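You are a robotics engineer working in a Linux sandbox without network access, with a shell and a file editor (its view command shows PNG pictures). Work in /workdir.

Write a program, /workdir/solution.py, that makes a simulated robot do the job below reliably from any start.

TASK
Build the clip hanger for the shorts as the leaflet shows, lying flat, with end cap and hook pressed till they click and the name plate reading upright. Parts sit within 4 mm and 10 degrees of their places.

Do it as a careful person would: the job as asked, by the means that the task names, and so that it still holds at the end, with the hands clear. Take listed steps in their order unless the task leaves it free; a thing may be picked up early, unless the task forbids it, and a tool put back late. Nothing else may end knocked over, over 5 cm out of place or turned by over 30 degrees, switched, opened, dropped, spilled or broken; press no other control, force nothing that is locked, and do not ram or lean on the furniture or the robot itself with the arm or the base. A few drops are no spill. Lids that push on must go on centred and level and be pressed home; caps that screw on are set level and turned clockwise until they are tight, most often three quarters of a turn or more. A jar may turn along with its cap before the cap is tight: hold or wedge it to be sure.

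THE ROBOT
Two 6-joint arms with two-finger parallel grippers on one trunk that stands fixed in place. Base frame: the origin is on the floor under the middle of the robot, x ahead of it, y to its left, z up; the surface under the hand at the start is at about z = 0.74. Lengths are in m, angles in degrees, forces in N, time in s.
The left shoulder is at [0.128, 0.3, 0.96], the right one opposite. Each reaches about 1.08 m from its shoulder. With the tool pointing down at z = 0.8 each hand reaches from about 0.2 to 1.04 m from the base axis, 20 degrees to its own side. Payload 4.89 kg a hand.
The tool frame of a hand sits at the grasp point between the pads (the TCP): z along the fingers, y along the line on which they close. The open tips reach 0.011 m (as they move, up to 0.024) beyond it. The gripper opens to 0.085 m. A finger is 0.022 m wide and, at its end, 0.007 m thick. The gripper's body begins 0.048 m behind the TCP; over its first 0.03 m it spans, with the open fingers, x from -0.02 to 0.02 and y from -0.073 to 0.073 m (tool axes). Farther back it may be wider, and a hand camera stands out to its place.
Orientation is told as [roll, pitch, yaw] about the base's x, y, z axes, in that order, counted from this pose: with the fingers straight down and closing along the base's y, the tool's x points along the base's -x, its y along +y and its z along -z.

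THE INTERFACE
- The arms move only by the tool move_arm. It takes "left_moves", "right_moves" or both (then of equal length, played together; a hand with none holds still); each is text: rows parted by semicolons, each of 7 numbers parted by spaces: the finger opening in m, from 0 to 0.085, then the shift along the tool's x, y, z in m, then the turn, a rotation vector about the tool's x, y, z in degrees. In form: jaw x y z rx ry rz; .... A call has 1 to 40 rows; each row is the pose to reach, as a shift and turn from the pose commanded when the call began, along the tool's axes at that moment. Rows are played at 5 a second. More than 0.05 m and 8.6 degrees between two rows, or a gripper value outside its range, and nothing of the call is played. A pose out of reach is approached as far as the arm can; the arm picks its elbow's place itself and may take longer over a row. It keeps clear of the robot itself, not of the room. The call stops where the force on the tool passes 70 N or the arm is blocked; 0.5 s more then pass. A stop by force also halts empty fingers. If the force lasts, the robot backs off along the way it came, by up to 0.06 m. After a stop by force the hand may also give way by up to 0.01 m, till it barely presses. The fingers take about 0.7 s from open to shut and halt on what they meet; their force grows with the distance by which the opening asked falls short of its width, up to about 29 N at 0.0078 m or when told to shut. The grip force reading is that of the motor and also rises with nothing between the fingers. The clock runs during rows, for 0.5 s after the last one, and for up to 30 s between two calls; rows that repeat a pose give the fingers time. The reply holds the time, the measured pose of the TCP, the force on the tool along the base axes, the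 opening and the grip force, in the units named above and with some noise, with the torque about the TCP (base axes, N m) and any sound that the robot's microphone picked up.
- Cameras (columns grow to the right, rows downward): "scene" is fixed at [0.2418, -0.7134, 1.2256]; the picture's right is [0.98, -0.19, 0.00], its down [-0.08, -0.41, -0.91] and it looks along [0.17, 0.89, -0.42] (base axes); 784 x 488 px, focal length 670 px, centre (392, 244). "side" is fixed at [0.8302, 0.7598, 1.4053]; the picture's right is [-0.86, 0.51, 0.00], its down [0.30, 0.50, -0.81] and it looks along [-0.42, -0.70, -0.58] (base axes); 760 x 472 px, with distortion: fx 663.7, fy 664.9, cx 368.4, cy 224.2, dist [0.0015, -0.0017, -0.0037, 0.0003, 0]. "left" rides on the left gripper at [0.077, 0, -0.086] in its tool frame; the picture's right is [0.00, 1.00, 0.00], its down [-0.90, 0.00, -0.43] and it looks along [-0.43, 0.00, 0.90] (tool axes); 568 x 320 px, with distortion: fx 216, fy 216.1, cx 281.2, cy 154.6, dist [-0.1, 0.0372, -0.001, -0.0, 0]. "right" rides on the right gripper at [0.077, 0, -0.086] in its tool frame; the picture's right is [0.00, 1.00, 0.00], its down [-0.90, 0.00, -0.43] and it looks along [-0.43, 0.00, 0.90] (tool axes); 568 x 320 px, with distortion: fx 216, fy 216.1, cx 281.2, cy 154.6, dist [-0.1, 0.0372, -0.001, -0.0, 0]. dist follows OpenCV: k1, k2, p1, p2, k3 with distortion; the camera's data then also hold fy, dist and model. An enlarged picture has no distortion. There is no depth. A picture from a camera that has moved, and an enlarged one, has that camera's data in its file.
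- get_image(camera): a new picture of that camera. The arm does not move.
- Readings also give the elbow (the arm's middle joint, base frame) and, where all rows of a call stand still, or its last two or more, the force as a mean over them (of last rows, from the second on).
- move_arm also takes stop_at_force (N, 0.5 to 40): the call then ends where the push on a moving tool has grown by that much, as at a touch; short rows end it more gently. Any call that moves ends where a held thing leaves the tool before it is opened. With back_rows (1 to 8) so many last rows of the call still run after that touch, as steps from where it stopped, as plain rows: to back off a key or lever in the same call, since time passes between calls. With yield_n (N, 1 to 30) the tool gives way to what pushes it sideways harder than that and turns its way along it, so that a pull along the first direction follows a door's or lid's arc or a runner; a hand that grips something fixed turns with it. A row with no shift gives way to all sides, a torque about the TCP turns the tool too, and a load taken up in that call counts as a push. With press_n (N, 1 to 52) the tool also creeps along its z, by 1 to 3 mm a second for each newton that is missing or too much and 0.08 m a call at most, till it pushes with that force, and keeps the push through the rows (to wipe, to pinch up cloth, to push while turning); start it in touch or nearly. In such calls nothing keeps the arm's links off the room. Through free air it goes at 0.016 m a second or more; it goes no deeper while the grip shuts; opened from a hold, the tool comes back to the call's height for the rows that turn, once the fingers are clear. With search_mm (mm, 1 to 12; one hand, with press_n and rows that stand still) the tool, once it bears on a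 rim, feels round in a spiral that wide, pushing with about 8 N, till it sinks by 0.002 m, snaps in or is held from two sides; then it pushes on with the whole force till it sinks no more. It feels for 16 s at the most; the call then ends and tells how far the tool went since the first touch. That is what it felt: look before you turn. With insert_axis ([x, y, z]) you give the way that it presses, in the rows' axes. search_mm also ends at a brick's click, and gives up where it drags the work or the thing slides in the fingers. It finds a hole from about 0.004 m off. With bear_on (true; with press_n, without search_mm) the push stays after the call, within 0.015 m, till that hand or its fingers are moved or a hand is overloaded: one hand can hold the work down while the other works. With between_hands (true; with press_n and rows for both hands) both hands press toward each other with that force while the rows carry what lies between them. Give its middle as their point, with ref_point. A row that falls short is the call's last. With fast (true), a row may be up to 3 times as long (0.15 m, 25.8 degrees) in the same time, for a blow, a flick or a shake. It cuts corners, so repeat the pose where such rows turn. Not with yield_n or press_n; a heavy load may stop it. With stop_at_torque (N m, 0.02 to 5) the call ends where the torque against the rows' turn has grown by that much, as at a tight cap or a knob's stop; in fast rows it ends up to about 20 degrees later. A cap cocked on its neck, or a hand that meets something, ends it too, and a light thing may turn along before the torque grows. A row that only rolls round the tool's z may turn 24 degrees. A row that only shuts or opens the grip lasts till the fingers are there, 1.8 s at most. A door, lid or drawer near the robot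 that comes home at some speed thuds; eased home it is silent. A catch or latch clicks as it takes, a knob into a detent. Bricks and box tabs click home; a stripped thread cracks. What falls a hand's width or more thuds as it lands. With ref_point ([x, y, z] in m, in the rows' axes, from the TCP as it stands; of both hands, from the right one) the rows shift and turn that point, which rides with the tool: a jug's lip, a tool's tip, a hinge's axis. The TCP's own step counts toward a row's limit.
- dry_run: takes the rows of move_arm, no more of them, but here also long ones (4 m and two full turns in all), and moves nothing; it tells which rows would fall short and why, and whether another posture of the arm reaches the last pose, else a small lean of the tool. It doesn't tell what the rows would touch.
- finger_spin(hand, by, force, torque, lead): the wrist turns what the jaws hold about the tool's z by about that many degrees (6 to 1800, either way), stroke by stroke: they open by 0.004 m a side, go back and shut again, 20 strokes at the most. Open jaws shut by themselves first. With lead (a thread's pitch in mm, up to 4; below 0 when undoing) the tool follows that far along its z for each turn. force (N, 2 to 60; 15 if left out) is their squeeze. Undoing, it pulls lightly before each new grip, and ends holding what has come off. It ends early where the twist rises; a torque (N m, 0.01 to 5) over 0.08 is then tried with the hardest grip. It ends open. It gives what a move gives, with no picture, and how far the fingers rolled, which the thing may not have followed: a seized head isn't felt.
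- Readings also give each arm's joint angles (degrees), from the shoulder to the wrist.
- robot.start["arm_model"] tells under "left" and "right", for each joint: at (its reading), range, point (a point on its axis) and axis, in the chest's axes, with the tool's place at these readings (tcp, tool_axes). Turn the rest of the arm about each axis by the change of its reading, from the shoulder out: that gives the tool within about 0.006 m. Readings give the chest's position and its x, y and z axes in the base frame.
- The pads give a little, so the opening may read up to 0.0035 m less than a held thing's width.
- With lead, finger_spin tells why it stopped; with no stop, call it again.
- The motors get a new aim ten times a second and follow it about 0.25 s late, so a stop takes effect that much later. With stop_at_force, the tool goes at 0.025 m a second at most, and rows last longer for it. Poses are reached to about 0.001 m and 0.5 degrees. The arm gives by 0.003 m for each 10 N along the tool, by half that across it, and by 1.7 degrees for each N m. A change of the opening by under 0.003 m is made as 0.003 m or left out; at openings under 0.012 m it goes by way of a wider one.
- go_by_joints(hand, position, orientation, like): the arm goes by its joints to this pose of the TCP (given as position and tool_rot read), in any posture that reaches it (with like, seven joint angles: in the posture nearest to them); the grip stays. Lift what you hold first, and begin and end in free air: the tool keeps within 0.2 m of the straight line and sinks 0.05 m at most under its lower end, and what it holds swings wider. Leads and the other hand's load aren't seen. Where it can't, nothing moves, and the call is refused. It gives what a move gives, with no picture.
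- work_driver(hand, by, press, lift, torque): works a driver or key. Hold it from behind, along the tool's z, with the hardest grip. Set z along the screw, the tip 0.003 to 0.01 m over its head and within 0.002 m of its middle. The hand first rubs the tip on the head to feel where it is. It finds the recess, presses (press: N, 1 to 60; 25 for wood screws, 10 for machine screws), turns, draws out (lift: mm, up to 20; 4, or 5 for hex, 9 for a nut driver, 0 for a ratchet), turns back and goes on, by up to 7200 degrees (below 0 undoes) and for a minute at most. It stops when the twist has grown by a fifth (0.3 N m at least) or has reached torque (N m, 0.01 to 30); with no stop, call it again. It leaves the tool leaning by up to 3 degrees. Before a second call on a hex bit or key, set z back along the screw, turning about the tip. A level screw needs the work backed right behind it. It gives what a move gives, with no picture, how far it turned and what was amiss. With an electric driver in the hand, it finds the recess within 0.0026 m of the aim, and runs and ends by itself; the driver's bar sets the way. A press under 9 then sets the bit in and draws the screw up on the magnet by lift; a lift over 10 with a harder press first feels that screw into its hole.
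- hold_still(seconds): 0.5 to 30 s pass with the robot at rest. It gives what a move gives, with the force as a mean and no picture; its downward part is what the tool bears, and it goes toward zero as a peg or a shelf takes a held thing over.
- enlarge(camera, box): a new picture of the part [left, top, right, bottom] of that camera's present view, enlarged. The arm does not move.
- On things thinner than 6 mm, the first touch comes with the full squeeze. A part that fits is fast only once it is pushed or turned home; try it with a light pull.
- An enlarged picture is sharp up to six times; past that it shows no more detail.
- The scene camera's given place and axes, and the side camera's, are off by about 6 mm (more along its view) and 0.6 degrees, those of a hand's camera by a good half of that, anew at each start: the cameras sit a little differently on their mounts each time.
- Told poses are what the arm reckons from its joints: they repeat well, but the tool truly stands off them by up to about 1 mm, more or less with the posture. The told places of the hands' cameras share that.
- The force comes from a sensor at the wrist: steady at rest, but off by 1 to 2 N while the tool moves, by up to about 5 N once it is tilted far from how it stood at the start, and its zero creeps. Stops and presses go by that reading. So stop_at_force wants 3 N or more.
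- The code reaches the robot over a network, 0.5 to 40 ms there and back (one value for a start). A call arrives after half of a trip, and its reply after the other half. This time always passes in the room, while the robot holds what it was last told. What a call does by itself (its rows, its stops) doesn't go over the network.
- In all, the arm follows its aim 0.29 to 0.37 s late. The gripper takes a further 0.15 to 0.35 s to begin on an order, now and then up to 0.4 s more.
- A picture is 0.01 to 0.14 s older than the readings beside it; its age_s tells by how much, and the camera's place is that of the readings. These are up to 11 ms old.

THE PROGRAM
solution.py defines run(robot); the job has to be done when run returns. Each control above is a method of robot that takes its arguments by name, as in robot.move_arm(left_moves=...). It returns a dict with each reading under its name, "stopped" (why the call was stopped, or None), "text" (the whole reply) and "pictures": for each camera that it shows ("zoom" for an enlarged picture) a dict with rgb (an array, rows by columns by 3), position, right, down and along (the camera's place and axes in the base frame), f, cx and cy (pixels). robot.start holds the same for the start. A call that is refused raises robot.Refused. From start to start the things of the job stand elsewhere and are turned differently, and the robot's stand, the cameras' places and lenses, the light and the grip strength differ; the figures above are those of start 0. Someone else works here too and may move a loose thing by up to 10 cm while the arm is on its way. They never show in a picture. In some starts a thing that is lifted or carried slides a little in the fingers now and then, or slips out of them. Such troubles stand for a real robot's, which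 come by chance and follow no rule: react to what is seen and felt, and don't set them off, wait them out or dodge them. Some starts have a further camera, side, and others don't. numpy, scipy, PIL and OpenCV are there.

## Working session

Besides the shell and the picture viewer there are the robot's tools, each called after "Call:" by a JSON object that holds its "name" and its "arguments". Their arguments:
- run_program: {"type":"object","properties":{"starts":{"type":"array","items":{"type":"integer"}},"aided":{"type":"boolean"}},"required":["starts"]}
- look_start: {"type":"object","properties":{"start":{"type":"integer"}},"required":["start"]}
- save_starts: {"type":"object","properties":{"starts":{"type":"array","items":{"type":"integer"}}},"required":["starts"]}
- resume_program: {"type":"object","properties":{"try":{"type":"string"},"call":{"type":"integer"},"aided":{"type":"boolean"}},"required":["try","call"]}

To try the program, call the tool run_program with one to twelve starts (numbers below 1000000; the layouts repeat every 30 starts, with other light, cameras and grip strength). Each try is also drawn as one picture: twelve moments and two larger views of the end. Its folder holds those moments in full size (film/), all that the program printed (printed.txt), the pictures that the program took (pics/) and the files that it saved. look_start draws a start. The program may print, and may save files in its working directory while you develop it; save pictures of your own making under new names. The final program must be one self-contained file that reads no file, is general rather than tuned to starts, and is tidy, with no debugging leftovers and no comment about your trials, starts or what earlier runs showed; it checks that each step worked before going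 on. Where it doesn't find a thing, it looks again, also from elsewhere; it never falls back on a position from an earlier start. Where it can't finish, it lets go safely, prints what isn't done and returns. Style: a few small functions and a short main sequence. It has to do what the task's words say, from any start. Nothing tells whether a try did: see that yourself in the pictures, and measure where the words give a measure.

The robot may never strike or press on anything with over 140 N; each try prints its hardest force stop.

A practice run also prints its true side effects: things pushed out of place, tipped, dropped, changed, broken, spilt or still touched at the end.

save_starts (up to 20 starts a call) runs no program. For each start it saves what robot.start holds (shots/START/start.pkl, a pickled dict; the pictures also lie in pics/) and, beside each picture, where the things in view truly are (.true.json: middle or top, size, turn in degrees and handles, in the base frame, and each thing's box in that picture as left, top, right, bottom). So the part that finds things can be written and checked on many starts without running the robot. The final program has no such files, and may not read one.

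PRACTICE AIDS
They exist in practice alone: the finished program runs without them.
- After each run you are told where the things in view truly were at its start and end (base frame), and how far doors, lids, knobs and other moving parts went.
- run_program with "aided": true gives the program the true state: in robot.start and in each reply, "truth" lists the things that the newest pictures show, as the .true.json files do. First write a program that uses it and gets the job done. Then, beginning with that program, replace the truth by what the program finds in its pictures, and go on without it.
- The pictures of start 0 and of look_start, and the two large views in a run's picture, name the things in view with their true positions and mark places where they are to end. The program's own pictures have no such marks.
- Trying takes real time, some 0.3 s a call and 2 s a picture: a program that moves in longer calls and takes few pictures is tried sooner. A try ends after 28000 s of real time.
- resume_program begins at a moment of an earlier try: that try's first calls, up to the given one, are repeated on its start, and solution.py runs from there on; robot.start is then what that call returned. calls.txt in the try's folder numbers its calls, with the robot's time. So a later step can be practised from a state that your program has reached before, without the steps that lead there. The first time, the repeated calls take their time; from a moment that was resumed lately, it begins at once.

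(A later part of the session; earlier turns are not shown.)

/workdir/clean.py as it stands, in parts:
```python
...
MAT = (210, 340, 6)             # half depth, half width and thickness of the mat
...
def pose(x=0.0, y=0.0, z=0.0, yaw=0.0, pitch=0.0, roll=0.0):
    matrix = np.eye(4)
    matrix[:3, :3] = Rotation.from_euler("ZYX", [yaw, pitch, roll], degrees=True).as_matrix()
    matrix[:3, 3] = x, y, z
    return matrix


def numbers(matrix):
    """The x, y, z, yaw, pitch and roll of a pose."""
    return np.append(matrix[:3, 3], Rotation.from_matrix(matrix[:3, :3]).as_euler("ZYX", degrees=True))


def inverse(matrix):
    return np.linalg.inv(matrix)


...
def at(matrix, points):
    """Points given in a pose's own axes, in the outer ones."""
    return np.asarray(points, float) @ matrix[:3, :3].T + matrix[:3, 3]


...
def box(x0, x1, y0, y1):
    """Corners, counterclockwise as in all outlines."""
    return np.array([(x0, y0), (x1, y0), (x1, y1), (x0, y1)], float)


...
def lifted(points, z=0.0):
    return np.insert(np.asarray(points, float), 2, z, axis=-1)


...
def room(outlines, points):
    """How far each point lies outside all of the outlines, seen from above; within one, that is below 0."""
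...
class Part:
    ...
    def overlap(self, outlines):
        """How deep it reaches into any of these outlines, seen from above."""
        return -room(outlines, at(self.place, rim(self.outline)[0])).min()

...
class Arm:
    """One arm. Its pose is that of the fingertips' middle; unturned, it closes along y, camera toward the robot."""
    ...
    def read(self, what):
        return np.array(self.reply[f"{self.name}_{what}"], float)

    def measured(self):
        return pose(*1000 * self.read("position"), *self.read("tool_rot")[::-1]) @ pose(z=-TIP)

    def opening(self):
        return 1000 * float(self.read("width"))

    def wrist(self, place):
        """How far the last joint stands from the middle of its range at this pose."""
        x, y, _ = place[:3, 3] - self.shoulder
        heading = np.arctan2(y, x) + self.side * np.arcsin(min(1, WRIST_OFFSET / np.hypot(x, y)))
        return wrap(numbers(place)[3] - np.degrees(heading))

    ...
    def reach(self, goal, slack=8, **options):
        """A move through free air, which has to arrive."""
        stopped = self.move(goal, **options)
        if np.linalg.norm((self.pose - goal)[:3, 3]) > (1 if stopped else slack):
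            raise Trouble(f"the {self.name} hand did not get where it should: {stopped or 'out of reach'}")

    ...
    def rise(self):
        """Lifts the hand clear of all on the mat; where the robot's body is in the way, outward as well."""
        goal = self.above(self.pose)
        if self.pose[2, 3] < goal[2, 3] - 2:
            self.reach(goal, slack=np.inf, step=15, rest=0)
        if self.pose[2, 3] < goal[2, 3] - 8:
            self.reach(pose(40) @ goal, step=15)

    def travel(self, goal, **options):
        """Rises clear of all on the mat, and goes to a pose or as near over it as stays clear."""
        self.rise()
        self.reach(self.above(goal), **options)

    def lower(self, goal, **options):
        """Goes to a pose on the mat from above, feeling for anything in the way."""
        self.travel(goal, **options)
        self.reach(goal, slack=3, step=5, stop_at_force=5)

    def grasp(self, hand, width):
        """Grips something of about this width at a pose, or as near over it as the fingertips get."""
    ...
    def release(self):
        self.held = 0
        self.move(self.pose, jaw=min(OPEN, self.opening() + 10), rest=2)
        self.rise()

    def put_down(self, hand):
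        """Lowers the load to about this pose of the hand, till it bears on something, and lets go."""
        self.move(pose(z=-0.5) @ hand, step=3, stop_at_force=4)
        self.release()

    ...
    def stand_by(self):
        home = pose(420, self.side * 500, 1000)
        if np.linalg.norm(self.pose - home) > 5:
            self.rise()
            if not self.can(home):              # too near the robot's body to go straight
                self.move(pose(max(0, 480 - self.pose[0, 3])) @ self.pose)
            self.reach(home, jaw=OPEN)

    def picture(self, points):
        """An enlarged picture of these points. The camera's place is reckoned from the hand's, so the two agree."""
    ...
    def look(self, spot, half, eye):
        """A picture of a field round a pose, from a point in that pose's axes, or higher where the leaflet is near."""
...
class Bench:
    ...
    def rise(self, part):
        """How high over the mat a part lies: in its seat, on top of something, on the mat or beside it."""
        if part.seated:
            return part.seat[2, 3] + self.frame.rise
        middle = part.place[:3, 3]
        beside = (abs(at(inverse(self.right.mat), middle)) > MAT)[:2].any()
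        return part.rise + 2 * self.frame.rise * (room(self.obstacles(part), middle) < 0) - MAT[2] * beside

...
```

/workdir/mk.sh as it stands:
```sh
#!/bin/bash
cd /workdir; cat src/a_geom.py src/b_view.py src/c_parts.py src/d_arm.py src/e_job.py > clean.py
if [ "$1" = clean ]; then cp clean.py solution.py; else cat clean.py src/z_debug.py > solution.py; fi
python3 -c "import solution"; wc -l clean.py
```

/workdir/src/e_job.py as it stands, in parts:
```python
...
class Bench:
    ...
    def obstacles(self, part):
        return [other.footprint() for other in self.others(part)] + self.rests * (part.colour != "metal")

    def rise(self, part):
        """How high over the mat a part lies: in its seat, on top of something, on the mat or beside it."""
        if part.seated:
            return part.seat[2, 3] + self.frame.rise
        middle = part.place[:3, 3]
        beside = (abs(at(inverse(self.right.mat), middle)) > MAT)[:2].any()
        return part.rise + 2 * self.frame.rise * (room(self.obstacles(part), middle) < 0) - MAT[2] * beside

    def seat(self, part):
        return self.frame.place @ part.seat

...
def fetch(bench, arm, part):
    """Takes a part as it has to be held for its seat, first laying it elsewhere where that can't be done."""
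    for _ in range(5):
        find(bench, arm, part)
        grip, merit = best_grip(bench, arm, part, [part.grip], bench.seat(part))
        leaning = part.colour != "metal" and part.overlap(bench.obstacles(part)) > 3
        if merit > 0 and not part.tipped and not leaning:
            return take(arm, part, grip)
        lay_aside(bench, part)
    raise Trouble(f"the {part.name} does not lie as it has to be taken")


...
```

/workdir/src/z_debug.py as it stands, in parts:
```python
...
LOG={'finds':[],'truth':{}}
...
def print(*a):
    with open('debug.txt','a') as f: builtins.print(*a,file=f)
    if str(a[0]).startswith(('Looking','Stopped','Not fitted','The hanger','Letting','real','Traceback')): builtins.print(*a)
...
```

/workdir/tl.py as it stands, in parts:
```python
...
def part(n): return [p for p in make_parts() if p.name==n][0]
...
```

```bash
cd /workdir && cat > src/t_droop.py <<'E'

def run(robot):
    L,R=Arm(robot,'left'),Arm(robot,'right')
    L.stand_by()
    R.reach(pose(450,-100,1080),rest=2)
    R.picture(lifted(box(250,700,-450,300),746))
    T=LOG['last']
    fr=1000*np.array([t for t in T if 'frame' in t['name']][0]['centre'])
    clips=[t for t in T if 'clip' in t['name'] and 'waist' in t['name']]
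    c=min(clips,key=lambda t:np.linalg.norm(1000*np.array(t['centre'])-fr-[100,-200,0]))
    def true(near):
        c=min([t for t in LOG['last'] if 'waist' in t['name']],key=lambda t:np.linalg.norm(1000*np.array(t['centre'])-near))
        return c,pose(*1000*np.array(c['centre']),c['yaw']+90)
    c,place=true(1000*np.array(c['centre']))
    home=place[:3,3].copy()
    rng=np.random.default_rng(1)
    for k in range(10):
        try:
            R.look(pose(*place[:3,3]),(50,50),(0,0,150))
            c,place=true(place[:3,3])
            grip=pose(-17,0,(-5,-6.5,-3.5)[k%3])
            if abs(R.wrist(place@grip))>150: grip=grip@pose(yaw=180)
            R.grasp(place@grip,22)
            f=R.read('finger_force'); w=R.opening()
            goal=pose(*home,(90,0)[k%2])
            if abs(R.wrist(goal@grip))>160: goal=goal@pose(yaw=180)
            R.rise()
            R.travel(pose(60,0,60)@goal@grip); R.travel(pose(0,0,60)@goal@grip,rest=2)
            R.picture(at(R.pose,lifted(box(-40,40,-40,40))))
            c,_=true(R.pose[:3,3])
            builtins.print(k,'gripz',grip[2,3],'yaw',round(numbers(place)[3]),'F',f,'w',round(w,1),'tilt',c['tilt'],'rel',np.round(at(inverse(R.measured()),1000*np.array(c['centre'])),1))
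            R.lower(pose(z=12)@goal@grip) if c['tilt']<10 else None
            R.put_down(goal@grip); place=goal
        except Trouble as e:
            builtins.print(k,e); R.held=0; R.release()
E
cat clean.py src/z_debug.py src/t_droop.py > solution.py
```

```text
(no output)
```

Call:
{"name": "run_program", "arguments": {"starts": [390,220,393,394,395,401], "aided": true}}

```text
start 390: the program ran to its end; ended at 197 s after 111 calls; force stops 0; side effects: hanger clip0 on the floor; hanger clip1 is still touched; picture: runs/054_start390/film.png
truly, at the start (base frame, m): waistband clip middle [0.373, 0.288, 0.754], turned -163.0 degrees; waistband clip middle [0.226, -0.075, 0.754], turned 176.0 degrees; non-slip sleeve middle [0.317, 0.11, 0.754], turned 178.0 degrees; hanger rod middle [0.262, 0.06, 0.759], turned -180.0 degrees; size cube middle [0.41, -0.16, 0.754], turned -90.0 degrees; name plate middle [0.577, -0.215, 0.752], turned 149.0 degrees; rod end cap middle [0.322, 0.33, 0.753], turned 90.0 degrees; swivel hook middle [0.534, 0.32, 0.756], turned -90.0 degrees; clip hanger leaflet middle [0.771, 0.079, 0.873], turned -87.0 degrees; wooden hanger frame middle [0.44, 0.08, 0.754], turned -90.0 degrees; green project board middle [0.432, 0.08, 0.75], turned -90.0 degrees
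truly, at the end (base frame, m): waistband clip middle [0.188, -0.629, 0.008], turned 33.0 degrees; waistband clip middle [0.092, -0.06, 0.148], turned -37.0 degrees; non-slip sleeve middle [0.355, 0.165, 0.754], turned 177.0 degrees; hanger rod middle [0.262, 0.06, 0.759], turned -179.0 degrees; size cube middle [0.41, -0.16, 0.754], turned -90.0 degrees; name plate middle [0.577, -0.215, 0.752], turned 149.0 degrees; rod end cap middle [0.322, 0.33, 0.753], turned 90.0 degrees; swivel hook middle [0.534, 0.32, 0.756], turned -90.0 degrees; green project board middle [0.432, 0.08, 0.75], turned -90.0 degrees; wooden hanger frame middle [0.44, 0.08, 0.754], turned -90.0 degrees
0 gripz -5.0 yaw -94 F 42.3 w 22.1 tilt 2 rel [16.9 -0.1  4.2]
1 gripz -6.5 yaw 90 F 43.0 w 22.1 tilt 1 rel [16.5 -0.1  6.4]
2 gripz -3.5 yaw -73 F 43.3 w 22.1 tilt 2 rel [17.8 -0.5  2.6]
3 the right hand lost its load
4 gripz -6.5 yaw 70 F 42.8 w 22.1 tilt 1 rel [16.5  0.2  7.3]
5 the right hand lost its load
6 gripz -5.0 yaw 88 F 42.6 w 22.1 tilt 0 rel [16.8 -0.   5.3]
7 gripz -6.5 yaw 90 F 42.7 w 22.1 tilt 0 rel [16.8 -0.4  6.6]
8 the right hand did not get where it should: out of reach
9 the right hand did not get where it should: out of reach

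start 220: the program ran to its end; ended at 255 s after 144 calls; force stops 0; side effects: none; picture: runs/054_start220/film.png
truly, at the start (base frame, m): waistband clip middle [0.374, 0.336, 0.752], turned -35.0 degrees; waistband clip middle [0.469, -0.204, 0.754], turned -94.0 degrees; non-slip sleeve middle [0.367, 0.01, 0.754], turned 177.0 degrees; hanger rod middle [0.312, -0.04, 0.759], turned -180.0 degrees; size cube middle [0.46, -0.26, 0.754], turned -90.0 degrees; name plate middle [0.552, -0.232, 0.752], turned -123.0 degrees; rod end cap middle [0.372, 0.23, 0.753], turned 90.0 degrees; swivel hook middle [0.584, 0.22, 0.756], turned -90.0 degrees; clip hanger leaflet middle [0.823, -0.036, 0.873], turned -89.0 degrees; wooden hanger frame middle [0.49, -0.02, 0.754], turned -90.0 degrees; green project board middle [0.482, -0.02, 0.75], turned -90.0 degrees
truly, at the end (base frame, m): waistband clip middle [0.374, 0.336, 0.752], turned -35.0 degrees; waistband clip middle [0.469, -0.204, 0.754], turned -90.0 degrees; non-slip sleeve middle [0.367, 0.01, 0.754], turned 177.0 degrees; hanger rod middle [0.312, -0.039, 0.759], turned -180.0 degrees; size cube middle [0.46, -0.26, 0.754], turned -90.0 degrees; name plate middle [0.552, -0.232, 0.752], turned -123.0 degrees; rod end cap middle [0.372, 0.23, 0.753], turned 90.0 degrees; swivel hook middle [0.584, 0.22, 0.756], turned -90.0 degrees; wooden hanger frame middle [0.49, -0.02, 0.754], turned -90.0 degrees; green project board middle [0.482, -0.02, 0.75], turned -90.0 degrees; clip hanger leaflet middle [0.823, -0.036, 0.873], turned -89.0 degrees
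0 gripz -5.0 yaw -4 F 40.8 w 22.1 tilt 0 rel [17.3  0.3  5.3]
1 gripz -6.5 yaw 90 F 40.9 w 22.1 tilt 0 rel [17.1 -0.6  7.4]
2 gripz -3.5 yaw 0 F 40.6 w 22.1 tilt 8 rel [17.1  0.8  0.3]
3 gripz -5.0 yaw 90 F 40.9 w 22.1 tilt 0 rel [17.1 -0.3  5.2]
4 gripz -6.5 yaw 0 F 40.4 w 22.1 tilt 0 rel [17.6  0.6  6.7]
5 gripz -3.5 yaw 90 F 41.1 w 22.1 tilt 0 rel [17.8  0.1  3.6]
6 gripz -5.0 yaw 0 F 40.4 w 22.1 tilt 0 rel [17.4 -0.1  5.2]
7 gripz -6.5 yaw 90 F 41.3 w 22.1 tilt 0 rel [16.9  0.4  6.2]
8 gripz -3.5 yaw -1 F 41.1 w 22.1 tilt 4 rel [16.9  0.6  1.4]
9 gripz -5.0 yaw 90 F 41.3 w 22.1 tilt 0 rel [16.8  0.1  4.7]

start 393: the program ran to its end; ended at 240 s after 144 calls; force stops 0; side effects: none; picture: runs/054_start393/film.png
truly, at the start (base frame, m): waistband clip middle [0.65, 0.167, 0.754], turned -15.0 degrees; waistband clip middle [0.513, -0.199, 0.754], turned -33.0 degrees; non-slip sleeve middle [0.367, 0.06, 0.754], turned -176.0 degrees; hanger rod middle [0.312, 0.01, 0.759], turned -180.0 degrees; size cube middle [0.46, -0.21, 0.754], turned -90.0 degrees; name plate middle [0.507, -0.305, 0.752], turned 16.0 degrees; rod end cap middle [0.372, 0.28, 0.753], turned 90.0 degrees; swivel hook middle [0.584, 0.27, 0.756], turned -90.0 degrees; clip hanger leaflet middle [0.825, 0.029, 0.873], turned -94.0 degrees; wooden hanger frame middle [0.49, 0.03, 0.754], turned -90.0 degrees; green project board middle [0.482, 0.03, 0.75], turned -90.0 degrees
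truly, at the end (base frame, m): waistband clip middle [0.65, 0.167, 0.754], turned -15.0 degrees; waistband clip middle [0.513, -0.199, 0.754], turned -90.0 degrees; non-slip sleeve middle [0.367, 0.06, 0.754], turned -176.0 degrees; hanger rod middle [0.312, 0.011, 0.759], turned -180.0 degrees; size cube middle [0.46, -0.21, 0.754], turned -90.0 degrees; name plate middle [0.507, -0.305, 0.752], turned 17.0 degrees; rod end cap middle [0.372, 0.28, 0.753], turned 90.0 degrees; swivel hook middle [0.584, 0.27, 0.756], turned -90.0 degrees; wooden hanger frame middle [0.49, 0.03, 0.754], turned -90.0 degrees; green project board middle [0.482, 0.03, 0.75], turned -90.0 degrees; clip hanger leaflet middle [0.825, 0.029, 0.873], turned -94.0 degrees
0 gripz -5.0 yaw 57 F 27.5 w 22.1 tilt 1 rel [17.   0.1  5. ]
1 gripz -6.5 yaw 90 F 28.1 w 22.1 tilt 0 rel [17.4  0.3  5.8]
2 gripz -3.5 yaw 0 F 27.7 w 22.1 tilt 0 rel [17.  -0.2  3.1]
3 gripz -5.0 yaw 90 F 27.8 w 22.1 tilt 0 rel [17.5 -0.4  5.4]
4 gripz -6.5 yaw 0 F 28.0 w 22.1 tilt 0 rel [16.8  0.5  6.8]
5 gripz -3.5 yaw 90 F 27.6 w 22.1 tilt 1 rel [17.   0.2  3.2]
6 gripz -5.0 yaw 0 F 28.1 w 22.1 tilt 0 rel [17.  -0.2  5.1]
7 gripz -6.5 yaw 90 F 27.8 w 22.1 tilt 0 rel [18.  -0.   6.3]
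8 gripz -3.5 yaw -1 F 27.8 w 22.1 tilt 0 rel [17.2  0.3  3.2]
9 gripz -5.0 yaw 90 F 28.0 w 22.1 tilt 0 rel [17.7 -0.4  5. ]

start 394: the program ran to its end; ended at 242 s after 144 calls; force stops 0; side effects: none; picture: runs/054_start394/film.png
truly, at the start (base frame, m): waistband clip middle [0.643, 0.261, 0.754], turned 151.0 degrees; waistband clip middle [0.733, -0.199, 0.754], turned -50.0 degrees; non-slip sleeve middle [0.467, -0.04, 0.754], turned 171.0 degrees; hanger rod middle [0.412, -0.09, 0.759], turned -180.0 degrees; size cube middle [0.56, -0.31, 0.754], turned -90.0 degrees; name plate middle [0.693, -0.342, 0.752], turned -120.0 degrees; rod end cap middle [0.472, 0.18, 0.753], turned 90.0 degrees; swivel hook middle [0.684, 0.17, 0.756], turned -90.0 degrees; wooden hanger frame middle [0.59, -0.07, 0.754], turned -90.0 degrees; green project board middle [0.582, -0.07, 0.75], turned -90.0 degrees; clip hanger leaflet middle [0.918, -0.065, 0.873], turned -94.0 degrees
truly, at the end (base frame, m): waistband clip middle [0.643, 0.261, 0.754], turned 151.0 degrees; waistband clip middle [0.732, -0.199, 0.754], turned -91.0 degrees; non-slip sleeve middle [0.467, -0.04, 0.754], turned 171.0 degrees; hanger rod middle [0.412, -0.089, 0.759], turned -180.0 degrees; size cube middle [0.56, -0.31, 0.754], turned -90.0 degrees; name plate middle [0.693, -0.342, 0.752], turned -120.0 degrees; rod end cap middle [0.472, 0.18, 0.753], turned 90.0 degrees; swivel hook middle [0.684, 0.17, 0.756], turned -90.0 degrees; wooden hanger frame middle [0.59, -0.07, 0.754], turned -90.0 degrees; green project board middle [0.582, -0.07, 0.75], turned -90.0 degrees; clip hanger leaflet middle [0.918, -0.065, 0.873], turned -94.0 degrees
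0 gripz -5.0 yaw 40 F 41.8 w 22.0 tilt 0 rel [17.9  0.3  5.1]
1 gripz -6.5 yaw 90 F 42.1 w 22.0 tilt 1 rel [16.3 -0.1  7.1]
2 gripz -3.5 yaw 0 F 41.8 w 22.0 tilt 0 rel [18.3  1.1  3.7]
3 gripz -5.0 yaw 90 F 41.9 w 22.0 tilt 0 rel [15.9  0.2  5.4]
4 gripz -6.5 yaw -1 F 41.8 w 22.0 tilt 0 rel [18.   1.   7.5]
5 gripz -3.5 yaw 90 F 41.6 w 22.0 tilt 0 rel [16.5 -0.5  3.2]
6 gripz -5.0 yaw -1 F 41.9 w 22.0 tilt 0 rel [17.5  1.1  4.8]
7 gripz -6.5 yaw 91 F 41.8 w 22.0 tilt 0 rel [16.2  0.   6.6]
8 gripz -3.5 yaw 0 F 41.6 w 22.0 tilt 0 rel [18.7  1.   4.1]
9 gripz -5.0 yaw 90 F 41.4 w 22.0 tilt 0 rel [15.8 -0.7  5.4]

start 395: the program ran to its end; ended at 232 s after 132 calls; force stops 0; side effects: none; picture: runs/054_start395/film.png
truly, at the start (base frame, m): waistband clip middle [0.599, 0.293, 0.754], turned 57.0 degrees; waistband clip middle [0.524, -0.229, 0.754], turned -53.0 degrees; non-slip sleeve middle [0.317, 0.01, 0.754], turned 172.0 degrees; hanger rod middle [0.262, -0.04, 0.759], turned -180.0 degrees; size cube middle [0.41, -0.26, 0.754], turned -90.0 degrees; name plate middle [0.602, -0.178, 0.752], turned -139.0 degrees; rod end cap middle [0.322, 0.23, 0.753], turned 90.0 degrees; swivel hook middle [0.534, 0.22, 0.756], turned -90.0 degrees; clip hanger leaflet middle [0.766, -0.021, 0.873], turned -91.0 degrees; wooden hanger frame middle [0.44, -0.02, 0.754], turned -90.0 degrees
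truly, at the end (base frame, m): waistband clip middle [0.599, 0.293, 0.754], turned 57.0 degrees; waistband clip middle [0.551, -0.213, 0.754], turned -115.0 degrees; non-slip sleeve middle [0.317, 0.01, 0.754], turned 171.0 degrees; hanger rod middle [0.262, -0.039, 0.759], turned -180.0 degrees; size cube middle [0.41, -0.26, 0.754], turned -90.0 degrees; name plate middle [0.602, -0.178, 0.752], turned -139.0 degrees; rod end cap middle [0.322, 0.23, 0.753], turned 90.0 degrees; swivel hook middle [0.534, 0.22, 0.756], turned -90.0 degrees; wooden hanger frame middle [0.44, -0.02, 0.754], turned -90.0 degrees; green project board middle [0.432, -0.02, 0.75], turned -90.0 degrees; clip hanger leaflet middle [0.766, -0.021, 0.873], turned -91.0 degrees
0 gripz -5.0 yaw 37 F 32.8 w 22.0 tilt 0 rel [17.   0.1  4.7]
1 gripz -6.5 yaw 90 F 32.5 w 22.0 tilt 3 rel [17.3  0.6  4.9]
2 gripz -3.5 yaw 0 F 32.7 w 22.0 tilt 0 rel [16.1  0.4  4. ]
3 gripz -5.0 yaw 90 F 32.7 w 22.0 tilt 0 rel [16.9 -0.4  4.3]
4 gripz -6.5 yaw 0 F 33.0 w 22.0 tilt 0 rel [17.1 -0.1  6.5]
5 gripz -3.5 yaw 90 F 33.2 w 22.0 tilt 0 rel [17.   0.2  4.4]
6 gripz -5.0 yaw 0 F 33.1 w 22.0 tilt 0 rel [16.9 -0.7  5.1]
7 gripz -6.5 yaw 90 F 33.0 w 22.0 tilt 0 rel [17.2  0.4  6.2]
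8 the right hand lost its load
9 the right hand lost its load

start 401: the program ran to its end; ended at 231 s after 130 calls; force stops 0; side effects: none; picture: runs/054_start401/film.png
truly, at the start (base frame, m): waistband clip middle [0.382, 0.187, 0.754], turned 4.0 degrees; waistband clip middle [0.55, -0.209, 0.754], turned 134.0 degrees; non-slip sleeve middle [0.317, 0.01, 0.754], turned 179.0 degrees; hanger rod middle [0.262, -0.04, 0.759], turned -180.0 degrees; size cube middle [0.41, -0.26, 0.754], turned -90.0 degrees; name plate middle [0.36, -0.274, 0.752], turned 155.0 degrees; rod end cap middle [0.322, 0.23, 0.753], turned 90.0 degrees; swivel hook middle [0.534, 0.22, 0.756], turned -90.0 degrees; wooden hanger frame middle [0.44, -0.02, 0.754], turned -90.0 degrees; green project board middle [0.432, -0.02, 0.75], turned -90.0 degrees; clip hanger leaflet middle [0.762, 0.039, 0.873], turned -92.0 degrees
truly, at the end (base frame, m): waistband clip middle [0.382, 0.187, 0.754], turned 4.0 degrees; waistband clip middle [0.594, -0.218, 0.754], turned -86.0 degrees; non-slip sleeve middle [0.317, 0.01, 0.754], turned 179.0 degrees; hanger rod middle [0.262, -0.039, 0.759], turned -180.0 degrees; size cube middle [0.41, -0.26, 0.754], turned -90.0 degrees; name plate middle [0.36, -0.274, 0.752], turned 155.0 degrees; rod end cap middle [0.322, 0.23, 0.753], turned 90.0 degrees; swivel hook middle [0.534, 0.22, 0.756], turned -90.0 degrees; wooden hanger frame middle [0.44, -0.02, 0.754], turned -90.0 degrees; green project board middle [0.432, -0.02, 0.75], turned -90.0 degrees; clip hanger leaflet middle [0.762, 0.039, 0.873], turned -92.0 degrees
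0 gripz -5.0 yaw -137 F 44.6 w 21.9 tilt 1 rel [15.3  0.2  5.2]
1 gripz -6.5 yaw 90 F 44.7 w 21.9 tilt 0 rel [17.1 -1.1  6.5]
2 the right hand lost its load
3 gripz -5.0 yaw 90 F 44.2 w 21.9 tilt 37 rel [ 11.3   0.  -15.9]
4 gripz -6.5 yaw 1 F 44.5 w 21.9 tilt 1 rel [15.8 -0.3  6.7]
5 gripz -3.5 yaw 90 F 45.1 w 21.9 tilt 0 rel [17.1 -0.3  3.6]
6 gripz -5.0 yaw 0 F 44.6 w 21.9 tilt 0 rel [16.8 -0.   4.9]
7 gripz -6.5 yaw 90 F 45.2 w 21.9 tilt 0 rel [18.  -1.2  6.2]
8 gripz -3.5 yaw 0 F 44.9 w 21.9 tilt 0 rel [15.5  0.1  3.5]
9 the right hand lost its load
```

```bash
cd /workdir && python3 - <<'E'
p='src/e_job.py'; s=open(p).read()
old=s[s.index('    def rise(self, part):'):s.index('    def seat(self, part):')]
new='''    def off_mat(self, part):
        """How far a part's middle lies beyond the mat's edge; on the mat, that is below 0."""
        return (abs(at(inverse(self.right.mat), part.place[:3, 3])) - MAT)[:2].max()

    def rise(self, part):
        """How high over the mat a part lies: in its seat, on top of something, on the mat or beside it."""
        if part.seated:
            return part.seat[2, 3] + self.frame.rise
        on_top = room(self.obstacles(part), part.place[:3, 3]) < 0
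        return part.rise + 2 * self.frame.rise * on_top - MAT[2] * (self.off_mat(part) > 0)

'''
s=s.replace(old,new)
s=s.replace('''        leaning = part.colour != "metal" and part.overlap(bench.obstacles(part)) > 3
        if merit > 0 and not part.tipped and not leaning:
''','''        level = part.overlap(bench.obstacles(part)) <= 3 and bench.off_mat(part) < -10
        if merit > 0 and not part.tipped and (level or part.colour == "metal"):
''')
s=s.replace('''    """Takes a part as it has to be held for its seat, first laying it elsewhere where that can't be done."""''',
'''    """Takes a part as it has to be held for its seat; where that can't be done, or it may lean, moves it first."""''')
open(p,'w').write(s)
E
./mk.sh; awk 'length>120' clean.py
```

```text
1018 clean.py
```

Call:
{"name": "run_program", "arguments": {"starts": [421,430,435,440,447,424,423,450,448,443,438,434], "aided": true}}

```text
start 421: the program ran to its end; ended at 546 s after 299 calls; force stops 0; side effects: none; picture: runs/055_start421/film.png
truly, at the start (base frame, m): waistband clip middle [0.433, 0.311, 0.754], turned -167.0 degrees; waistband clip middle [0.389, -0.377, 0.752], turned -42.0 degrees; non-slip sleeve middle [0.367, 0.01, 0.754], turned 176.0 degrees; hanger rod middle [0.312, -0.039, 0.759], turned -180.0 degrees; size cube middle [0.46, -0.26, 0.754], turned -90.0 degrees; name plate middle [0.539, -0.333, 0.752], turned 133.0 degrees; rod end cap middle [0.372, 0.23, 0.753], turned 90.0 degrees; swivel hook middle [0.584, 0.22, 0.756], turned -90.0 degrees; wooden hanger frame middle [0.49, -0.02, 0.754], turned -90.0 degrees; green project board middle [0.482, -0.02, 0.75], turned -90.0 degrees; clip hanger leaflet middle [0.815,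 0.003, 0.873], turned -89.0 degrees
truly, at the end (base frame, m): waistband clip middle [0.439, 0.101, 0.754], turned -90.0 degrees; waistband clip middle [0.438, -0.143, 0.754], turned -90.0 degrees; non-slip sleeve middle [0.448, -0.021, 0.754], turned -8.0 degrees; hanger rod middle [0.449, -0.024, 0.753], turned 180.0 degrees; size cube middle [0.548, -0.022, 0.754], turned -90.0 degrees; name plate middle [0.51, -0.021, 0.763], turned -90.0 degrees; rod end cap middle [0.45, 0.142, 0.753], turned 0.0 degrees; swivel hook middle [0.58, -0.022, 0.754], turned -90.0 degrees
The hanger is built.
real 1194 moves 216 pics 57

start 430: the program ran to its end; ended at 972 s after 553 calls; force stops 0; side effects: none; picture: runs/055_start430/film.png
truly, at the start (base frame, m): waistband clip middle [0.374, 0.336, 0.752], turned -35.0 degrees; waistband clip middle [0.469, -0.204, 0.754], turned -94.0 degrees; non-slip sleeve middle [0.367, 0.01, 0.754], turned 177.0 degrees; hanger rod middle [0.312, -0.04, 0.759], turned -180.0 degrees; size cube middle [0.46, -0.26, 0.754], turned -90.0 degrees; name plate middle [0.552, -0.232, 0.752], turned -123.0 degrees; rod end cap middle [0.372, 0.23, 0.753], turned 90.0 degrees; swivel hook middle [0.584, 0.22, 0.756], turned -90.0 degrees; clip hanger leaflet middle [0.823, -0.036, 0.873], turned -89.0 degrees; wooden hanger frame middle [0.49, -0.02, 0.754], turned -90.0 degrees; green project board middle [0.482, -0.02, 0.75], turned -90.0 degrees
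truly, at the end (base frame, m): waistband clip middle [0.44, 0.094, 0.754], turned -90.0 degrees; waistband clip middle [0.439, -0.152, 0.754], turned -90.0 degrees; non-slip sleeve middle [0.45, -0.029, 0.754], turned -3.0 degrees; hanger rod middle [0.45, -0.031, 0.753], turned -180.0 degrees; size cube middle [0.549, -0.028, 0.754], turned -90.0 degrees; name plate middle [0.513, -0.028, 0.763], turned -90.0 degrees; rod end cap middle [0.451, 0.135, 0.753], turned 0.0 degrees; swivel hook middle [0.582, -0.029, 0.754], turned -90.0 degrees
Looking again: the left hand lost its load
Looking again: the part does not go in
Looking again: the left hand lost its load
Looking again: the part did not click
The hanger is built.
real 1849 moves 406 pics 99

start 435: the program ran to its end; ended at 669 s after 375 calls; force stops 0; side effects: none; picture: runs/055_start435/film.png
truly, at the start (base frame, m): waistband clip middle [0.777, 0.271, 0.754], turned 175.0 degrees; waistband clip middle [0.666, -0.352, 0.754], turned -76.0 degrees; non-slip sleeve middle [0.567, -0.04, 0.754], turned 180.0 degrees; hanger rod middle [0.512, -0.09, 0.759], turned -180.0 degrees; size cube middle [0.66, -0.31, 0.754], turned -90.0 degrees; name plate middle [0.593, -0.352, 0.752], turned 132.0 degrees; rod end cap middle [0.572, 0.18, 0.753], turned 90.0 degrees; swivel hook middle [0.784, 0.17, 0.756], turned -90.0 degrees; wooden hanger frame middle [0.69, -0.07, 0.754], turned -90.0 degrees; green project board middle [0.682, -0.07, 0.75], turned -90.0 degrees
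truly, at the end (base frame, m): waistband clip middle [0.638, 0.05, 0.754], turned -90.0 degrees; waistband clip middle [0.638, -0.194, 0.754], turned -90.0 degrees; non-slip sleeve middle [0.648, -0.072, 0.754], turned -7.0 degrees; hanger rod middle [0.649, -0.074, 0.753], turned -180.0 degrees; size cube middle [0.747, -0.072, 0.754], turned -90.0 degrees; name plate middle [0.71, -0.072, 0.763], turned -90.0 degrees; rod end cap middle [0.648, 0.092, 0.753], turned 175.0 degrees; swivel hook middle [0.78, -0.072, 0.754], turned -90.0 degrees
Looking again: the left hand lost its load
Looking again: the left clip is not where it was
The hanger is built.
real 1354 moves 270 pics 73

start 440: the program ran to its end; ended at 593 s after 324 calls; force stops 0; side effects: none; picture: runs/055_start440/film.png
truly, at the start (base frame, m): waistband clip middle [0.668, 0.329, 0.748], turned 58.0 degrees; waistband clip middle [0.757, -0.333, 0.754], turned -21.0 degrees; non-slip sleeve middle [0.467, -0.04, 0.754], turned -173.0 degrees; hanger rod middle [0.412, -0.09, 0.759], turned -180.0 degrees; size cube middle [0.56, -0.31, 0.754], turned -90.0 degrees; name plate middle [0.522, -0.426, 0.749], turned -123.0 degrees; rod end cap middle [0.472, 0.18, 0.753], turned 90.0 degrees; swivel hook middle [0.684, 0.17, 0.756], turned -90.0 degrees; wooden hanger frame middle [0.59, -0.07, 0.754], turned -90.0 degrees; green project board middle [0.582, -0.07, 0.75], turned -90.0 degrees; clip hanger leaflet middle [0.917, -0.081, 0.873], turned -95.0 degrees
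truly, at the end (base frame, m): waistband clip middle [0.539, 0.05, 0.754], turned -90.0 degrees; waistband clip middle [0.538, -0.194, 0.754], turned -90.0 degrees; non-slip sleeve middle [0.548, -0.072, 0.754], turned -8.0 degrees; hanger rod middle [0.549, -0.075, 0.753], turned 180.0 degrees; size cube middle [0.648, -0.073, 0.754], turned -90.0 degrees; name plate middle [0.611, -0.073, 0.763], turned -90.0 degrees; rod end cap middle [0.55, 0.091, 0.753], turned 0.0 degrees; swivel hook middle [0.68, -0.073, 0.754], turned -90.0 degrees
Looking again: the right hand missed its grip
The hanger is built.
real 1249 moves 231 pics 65

start 447: the program ran to its end; ended at 493 s after 286 calls; force stops 0; side effects: none; picture: runs/055_start447/film.png
truly, at the start (base frame, m): waistband clip middle [0.458, 0.236, 0.754], turned -98.0 degrees; waistband clip middle [0.366, -0.35, 0.748], turned 59.0 degrees; non-slip sleeve middle [0.367, 0.06, 0.754], turned 172.0 degrees; hanger rod middle [0.312, 0.01, 0.759], turned -180.0 degrees; size cube middle [0.46, -0.21, 0.754], turned -90.0 degrees; name plate middle [0.622, -0.143, 0.752], turned 36.0 degrees; rod end cap middle [0.372, 0.28, 0.753], turned 90.0 degrees; swivel hook middle [0.584, 0.27, 0.756], turned -90.0 degrees; clip hanger leaflet middle [0.824, -0.012, 0.873], turned -87.0 degrees; wooden hanger frame middle [0.49, 0.03, 0.754], turned -90.0 degrees; green project board middle [0.482, 0.03, 0.75], turned -90.0 degrees
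truly, at the end (base frame, m): waistband clip middle [0.438, 0.15, 0.754], turned -90.0 degrees; waistband clip middle [0.438, -0.094, 0.754], turned -90.0 degrees; non-slip sleeve middle [0.448, 0.028, 0.754], turned -8.0 degrees; hanger rod middle [0.449, 0.025, 0.753], turned -180.0 degrees; size cube middle [0.548, 0.027, 0.754], turned -91.0 degrees; name plate middle [0.51, 0.027, 0.763], turned -91.0 degrees; rod end cap middle [0.449, 0.191, 0.753], turned 0.0 degrees; swivel hook middle [0.58, 0.027, 0.754], turned -90.0 degrees
The hanger is built.
real 1092 moves 207 pics 55

start 424: the program ran to its end; ended at 507 s after 284 calls; force stops 0; side effects: none; picture: runs/055_start424/film.png
truly, at the start (base frame, m): waistband clip middle [0.643, 0.261, 0.754], turned 151.0 degrees; waistband clip middle [0.733, -0.199, 0.754], turned -50.0 degrees; non-slip sleeve middle [0.467, -0.04, 0.754], turned 171.0 degrees; hanger rod middle [0.412, -0.09, 0.759], turned -180.0 degrees; size cube middle [0.56, -0.31, 0.754], turned -90.0 degrees; name plate middle [0.693, -0.342, 0.752], turned -120.0 degrees; rod end cap middle [0.472, 0.18, 0.753], turned 90.0 degrees; swivel hook middle [0.684, 0.17, 0.756], turned -90.0 degrees; wooden hanger frame middle [0.59, -0.07, 0.754], turned -90.0 degrees; green project board middle [0.582, -0.07, 0.75], turned -90.0 degrees; clip hanger leaflet middle [0.918, -0.065, 0.873], turned -94.0 degrees
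truly, at the end (base frame, m): waistband clip middle [0.538, 0.051, 0.754], turned -90.0 degrees; waistband clip middle [0.539, -0.193, 0.754], turned -90.0 degrees; non-slip sleeve middle [0.549, -0.071, 0.754], turned -3.0 degrees; hanger rod middle [0.55, -0.075, 0.753], turned -180.0 degrees; size cube middle [0.648, -0.072, 0.754], turned -90.0 degrees; name plate middle [0.611, -0.073, 0.763], turned -90.0 degrees; rod end cap middle [0.549, 0.091, 0.753], turned 0.0 degrees; swivel hook middle [0.681, -0.072, 0.754], turned -90.0 degrees
The hanger is built.
real 1041 moves 205 pics 55

start 423: the program ran to its end; ended at 517 s after 286 calls; force stops 0; side effects: none; picture: runs/055_start423/film.png
truly, at the start (base frame, m): waistband clip middle [0.65, 0.167, 0.754], turned -15.0 degrees; waistband clip middle [0.513, -0.199, 0.754], turned -33.0 degrees; non-slip sleeve middle [0.367, 0.06, 0.754], turned -176.0 degrees; hanger rod middle [0.312, 0.01, 0.759], turned -180.0 degrees; size cube middle [0.46, -0.21, 0.754], turned -90.0 degrees; name plate middle [0.507, -0.305, 0.752], turned 16.0 degrees; rod end cap middle [0.372, 0.28, 0.753], turned 90.0 degrees; swivel hook middle [0.584, 0.27, 0.756], turned -90.0 degrees; wooden hanger frame middle [0.49, 0.03, 0.754], turned -90.0 degrees; green project board middle [0.482, 0.03, 0.75], turned -90.0 degrees; clip hanger leaflet middle [0.825, 0.029, 0.873], turned -94.0 degrees
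truly, at the end (base frame, m): waistband clip middle [0.439, 0.15, 0.754], turned -90.0 degrees; waistband clip middle [0.438, -0.095, 0.754], turned -90.0 degrees; non-slip sleeve middle [0.449, 0.027, 0.754], turned -8.0 degrees; hanger rod middle [0.45, 0.025, 0.753], turned 180.0 degrees; size cube middle [0.548, 0.027, 0.754], turned -90.0 degrees; name plate middle [0.511, 0.028, 0.763], turned -90.0 degrees; rod end cap middle [0.45, 0.191, 0.753], turned 0.0 degrees; swivel hook middle [0.581, 0.027, 0.754], turned -90.0 degrees
The hanger is built.
real 1097 moves 207 pics 55

start 450: the program ran to its end; ended at 495 s after 286 calls; force stops 0; side effects: none; picture: runs/055_start450/film.png
truly, at the start (base frame, m): waistband clip middle [0.373, 0.288, 0.754], turned -163.0 degrees; waistband clip middle [0.226, -0.075, 0.754], turned 176.0 degrees; non-slip sleeve middle [0.317, 0.11, 0.754], turned 178.0 degrees; hanger rod middle [0.262, 0.06, 0.759], turned -180.0 degrees; size cube middle [0.41, -0.16, 0.754], turned -90.0 degrees; name plate middle [0.577, -0.215, 0.752], turned 149.0 degrees; rod end cap middle [0.322, 0.33, 0.753], turned 90.0 degrees; swivel hook middle [0.534, 0.32, 0.756], turned -90.0 degrees; clip hanger leaflet middle [0.771, 0.079, 0.873], turned -87.0 degrees; wooden hanger frame middle [0.44, 0.08, 0.754], turned -90.0 degrees; green project board middle [0.432, 0.08, 0.75], turned -90.0 degrees
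truly, at the end (base frame, m): waistband clip middle [0.387, 0.201, 0.754], turned -90.0 degrees; waistband clip middle [0.387, -0.043, 0.754], turned -90.0 degrees; non-slip sleeve middle [0.397, 0.079, 0.754], turned -8.0 degrees; hanger rod middle [0.397, 0.075, 0.753], turned -180.0 degrees; size cube middle [0.496, 0.078, 0.754], turned -91.0 degrees; name plate middle [0.46, 0.078, 0.763], turned -90.0 degrees; rod end cap middle [0.397, 0.241, 0.753], turned 0.0 degrees; swivel hook middle [0.529, 0.078, 0.754], turned -90.0 degrees
The hanger is built.
real 1047 moves 207 pics 55

start 448: the program ran to its end; ended at 498 s after 405 calls; force stops 0; side effects: none; picture: runs/055_start448/film.png
truly, at the start (base frame, m): waistband clip middle [0.516, 0.206, 0.754], turned -130.0 degrees; waistband clip middle [0.256, -0.422, 0.754], turned 138.0 degrees; non-slip sleeve middle [0.317, -0.09, 0.754], turned 177.0 degrees; hanger rod middle [0.262, -0.139, 0.759], turned -180.0 degrees; size cube middle [0.41, -0.36, 0.754], turned -90.0 degrees; name plate middle [0.318, -0.244, 0.752], turned -13.0 degrees; rod end cap middle [0.322, 0.13, 0.753], turned 90.0 degrees; swivel hook middle [0.534, 0.12, 0.756], turned -90.0 degrees; clip hanger leaflet middle [0.759, -0.079, 0.873], turned -90.0 degrees; wooden hanger frame middle [0.44, -0.12, 0.754], turned -90.0 degrees; green project board middle [0.432, -0.12, 0.75], turned -90.0 degrees
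truly, at the end (base frame, m): waistband clip middle [0.388, 0.002, 0.754], turned -90.0 degrees; waistband clip middle [0.388, -0.243, 0.754], turned -90.0 degrees; non-slip sleeve middle [0.398, -0.12, 0.754], turned -6.0 degrees; hanger rod middle [0.399, -0.123, 0.753], turned -180.0 degrees; size cube middle [0.497, -0.121, 0.754], turned -90.0 degrees; name plate middle [0.46, -0.12, 0.763], turned -90.0 degrees; rod end cap middle [0.399, 0.043, 0.753], turned 0.0 degrees; swivel hook middle [0.53, -0.121, 0.754], turned -90.0 degrees; blue denim shorts middle [0.466, 0.77, 0.745], its own corners (two of the hem, then the upper outer ends) [[0.704, 1.087, 0.753], [0.704, 0.454, 0.748], [0.226, 0.572, 0.747], [0.226, 0.965, 0.757]], the middle of its top edge [0.225, 0.771, 0.744], 100% lying open
The hanger is built.
real 1117 moves 205 pics 55

start 443: the program ran to its end; ended at 483 s after 286 calls; force stops 0; side effects: none; picture: runs/055_start443/film.png
truly, at the start (base frame, m): waistband clip middle [0.333, 0.257, 0.754], turned 4.0 degrees; waistband clip middle [0.644, -0.238, 0.754], turned -68.0 degrees; non-slip sleeve middle [0.367, -0.04, 0.754], turned 176.0 degrees; hanger rod middle [0.312, -0.09, 0.759], turned -180.0 degrees; size cube middle [0.46, -0.31, 0.754], turned -90.0 degrees; name plate middle [0.337, -0.398, 0.752], turned 20.0 degrees; rod end cap middle [0.372, 0.18, 0.753], turned 90.0 degrees; swivel hook middle [0.584, 0.17, 0.756], turned -90.0 degrees; wooden hanger frame middle [0.49, -0.07, 0.754], turned -90.0 degrees; green project board middle [0.482, -0.07, 0.75], turned -90.0 degrees; clip hanger leaflet middle [0.819, -0.076, 0.873], turned -93.0 degrees
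truly, at the end (base frame, m): waistband clip middle [0.437, 0.05, 0.754], turned -90.0 degrees; waistband clip middle [0.437, -0.194, 0.754], turned -90.0 degrees; non-slip sleeve middle [0.447, -0.072, 0.754], turned -9.0 degrees; hanger rod middle [0.448, -0.074, 0.753], turned -180.0 degrees; size cube middle [0.547, -0.072, 0.754], turned -90.0 degrees; name plate middle [0.509, -0.072, 0.763], turned -90.0 degrees; rod end cap middle [0.447, 0.092, 0.753], turned 180.0 degrees; swivel hook middle [0.579, -0.071, 0.754], turned -90.0 degrees; blue denim shorts middle [0.517, 0.82, 0.745], its own corners (two of the hem, then the upper outer ends) [[0.755, 1.136, 0.753], [0.754, 0.504, 0.748], [0.276, 0.622, 0.747], [0.276, 1.015, 0.757]], the middle of its top edge [0.275, 0.82, 0.744], 100% lying open
The hanger is built.
real 1042 moves 211 pics 53

start 438: the program ran to its end; ended at 526 s after 297 calls; force stops 0; side effects: none; picture: runs/055_start438/film.png
truly, at the start (base frame, m): waistband clip middle [0.634, 0.322, 0.754], turned -82.0 degrees; waistband clip middle [0.528, -0.298, 0.754], turned 139.0 degrees; non-slip sleeve middle [0.367, 0.06, 0.754], turned -179.0 degrees; hanger rod middle [0.312, 0.01, 0.759], turned -180.0 degrees; size cube middle [0.46, -0.21, 0.754], turned -90.0 degrees; name plate middle [0.432, -0.296, 0.752], turned -174.0 degrees; rod end cap middle [0.372, 0.28, 0.753], turned 90.0 degrees; swivel hook middle [0.584, 0.27, 0.756], turned -90.0 degrees; wooden hanger frame middle [0.49, 0.03, 0.754], turned -90.0 degrees; green project board middle [0.482, 0.03, 0.75], turned -90.0 degrees; clip hanger leaflet middle [0.818, -0.011, 0.873], turned -85.0 degrees
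truly, at the end (base frame, m): waistband clip middle [0.438, 0.149, 0.754], turned -90.0 degrees; waistband clip middle [0.439, -0.095, 0.754], turned -90.0 degrees; non-slip sleeve middle [0.448, 0.027, 0.754], turned -8.0 degrees; hanger rod middle [0.449, 0.023, 0.753], turned -180.0 degrees; size cube middle [0.548, 0.026, 0.754], turned -90.0 degrees; name plate middle [0.51, 0.025, 0.763], turned -90.0 degrees; rod end cap middle [0.449, 0.189, 0.753], turned 180.0 degrees; swivel hook middle [0.58, 0.025, 0.754], turned -90.0 degrees
The hanger is built.
real 1097 moves 216 pics 56

start 434: the program ran to its end; ended at 550 s after 304 calls; force stops 0; side effects: none; picture: runs/055_start434/film.png
truly, at the start (base frame, m): waistband clip middle [0.365, 0.301, 0.754], turned 176.0 degrees; waistband clip middle [0.488, -0.326, 0.754], turned 74.0 degrees; non-slip sleeve middle [0.417, 0.01, 0.754], turned 179.0 degrees; hanger rod middle [0.362, -0.04, 0.759], turned -180.0 degrees; size cube middle [0.51, -0.26, 0.754], turned -90.0 degrees; name plate middle [0.68, -0.282, 0.752], turned 99.0 degrees; rod end cap middle [0.422, 0.23, 0.753], turned 90.0 degrees; swivel hook middle [0.634, 0.22, 0.756], turned -90.0 degrees; wooden hanger frame middle [0.54, -0.02, 0.754], turned -90.0 degrees; green project board middle [0.532, -0.02, 0.75], turned -90.0 degrees; clip hanger leaflet middle [0.863, 0.01, 0.873], turned -92.0 degrees
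truly, at the end (base frame, m): waistband clip middle [0.487, 0.102, 0.754], turned -90.0 degrees; waistband clip middle [0.488, -0.142, 0.754], turned -90.0 degrees; non-slip sleeve middle [0.497, -0.02, 0.754], turned -7.0 degrees; hanger rod middle [0.498, -0.023, 0.753], turned -180.0 degrees; size cube middle [0.597, -0.02, 0.754], turned -90.0 degrees; name plate middle [0.56, -0.02, 0.763], turned -89.0 degrees; rod end cap middle [0.498, 0.143, 0.753], turned 180.0 degrees; swivel hook middle [0.63, -0.02, 0.754], turned -90.0 degrees
Looking again: the right clip is not where it was
The hanger is built.
real 1199 moves 218 pics 62
```

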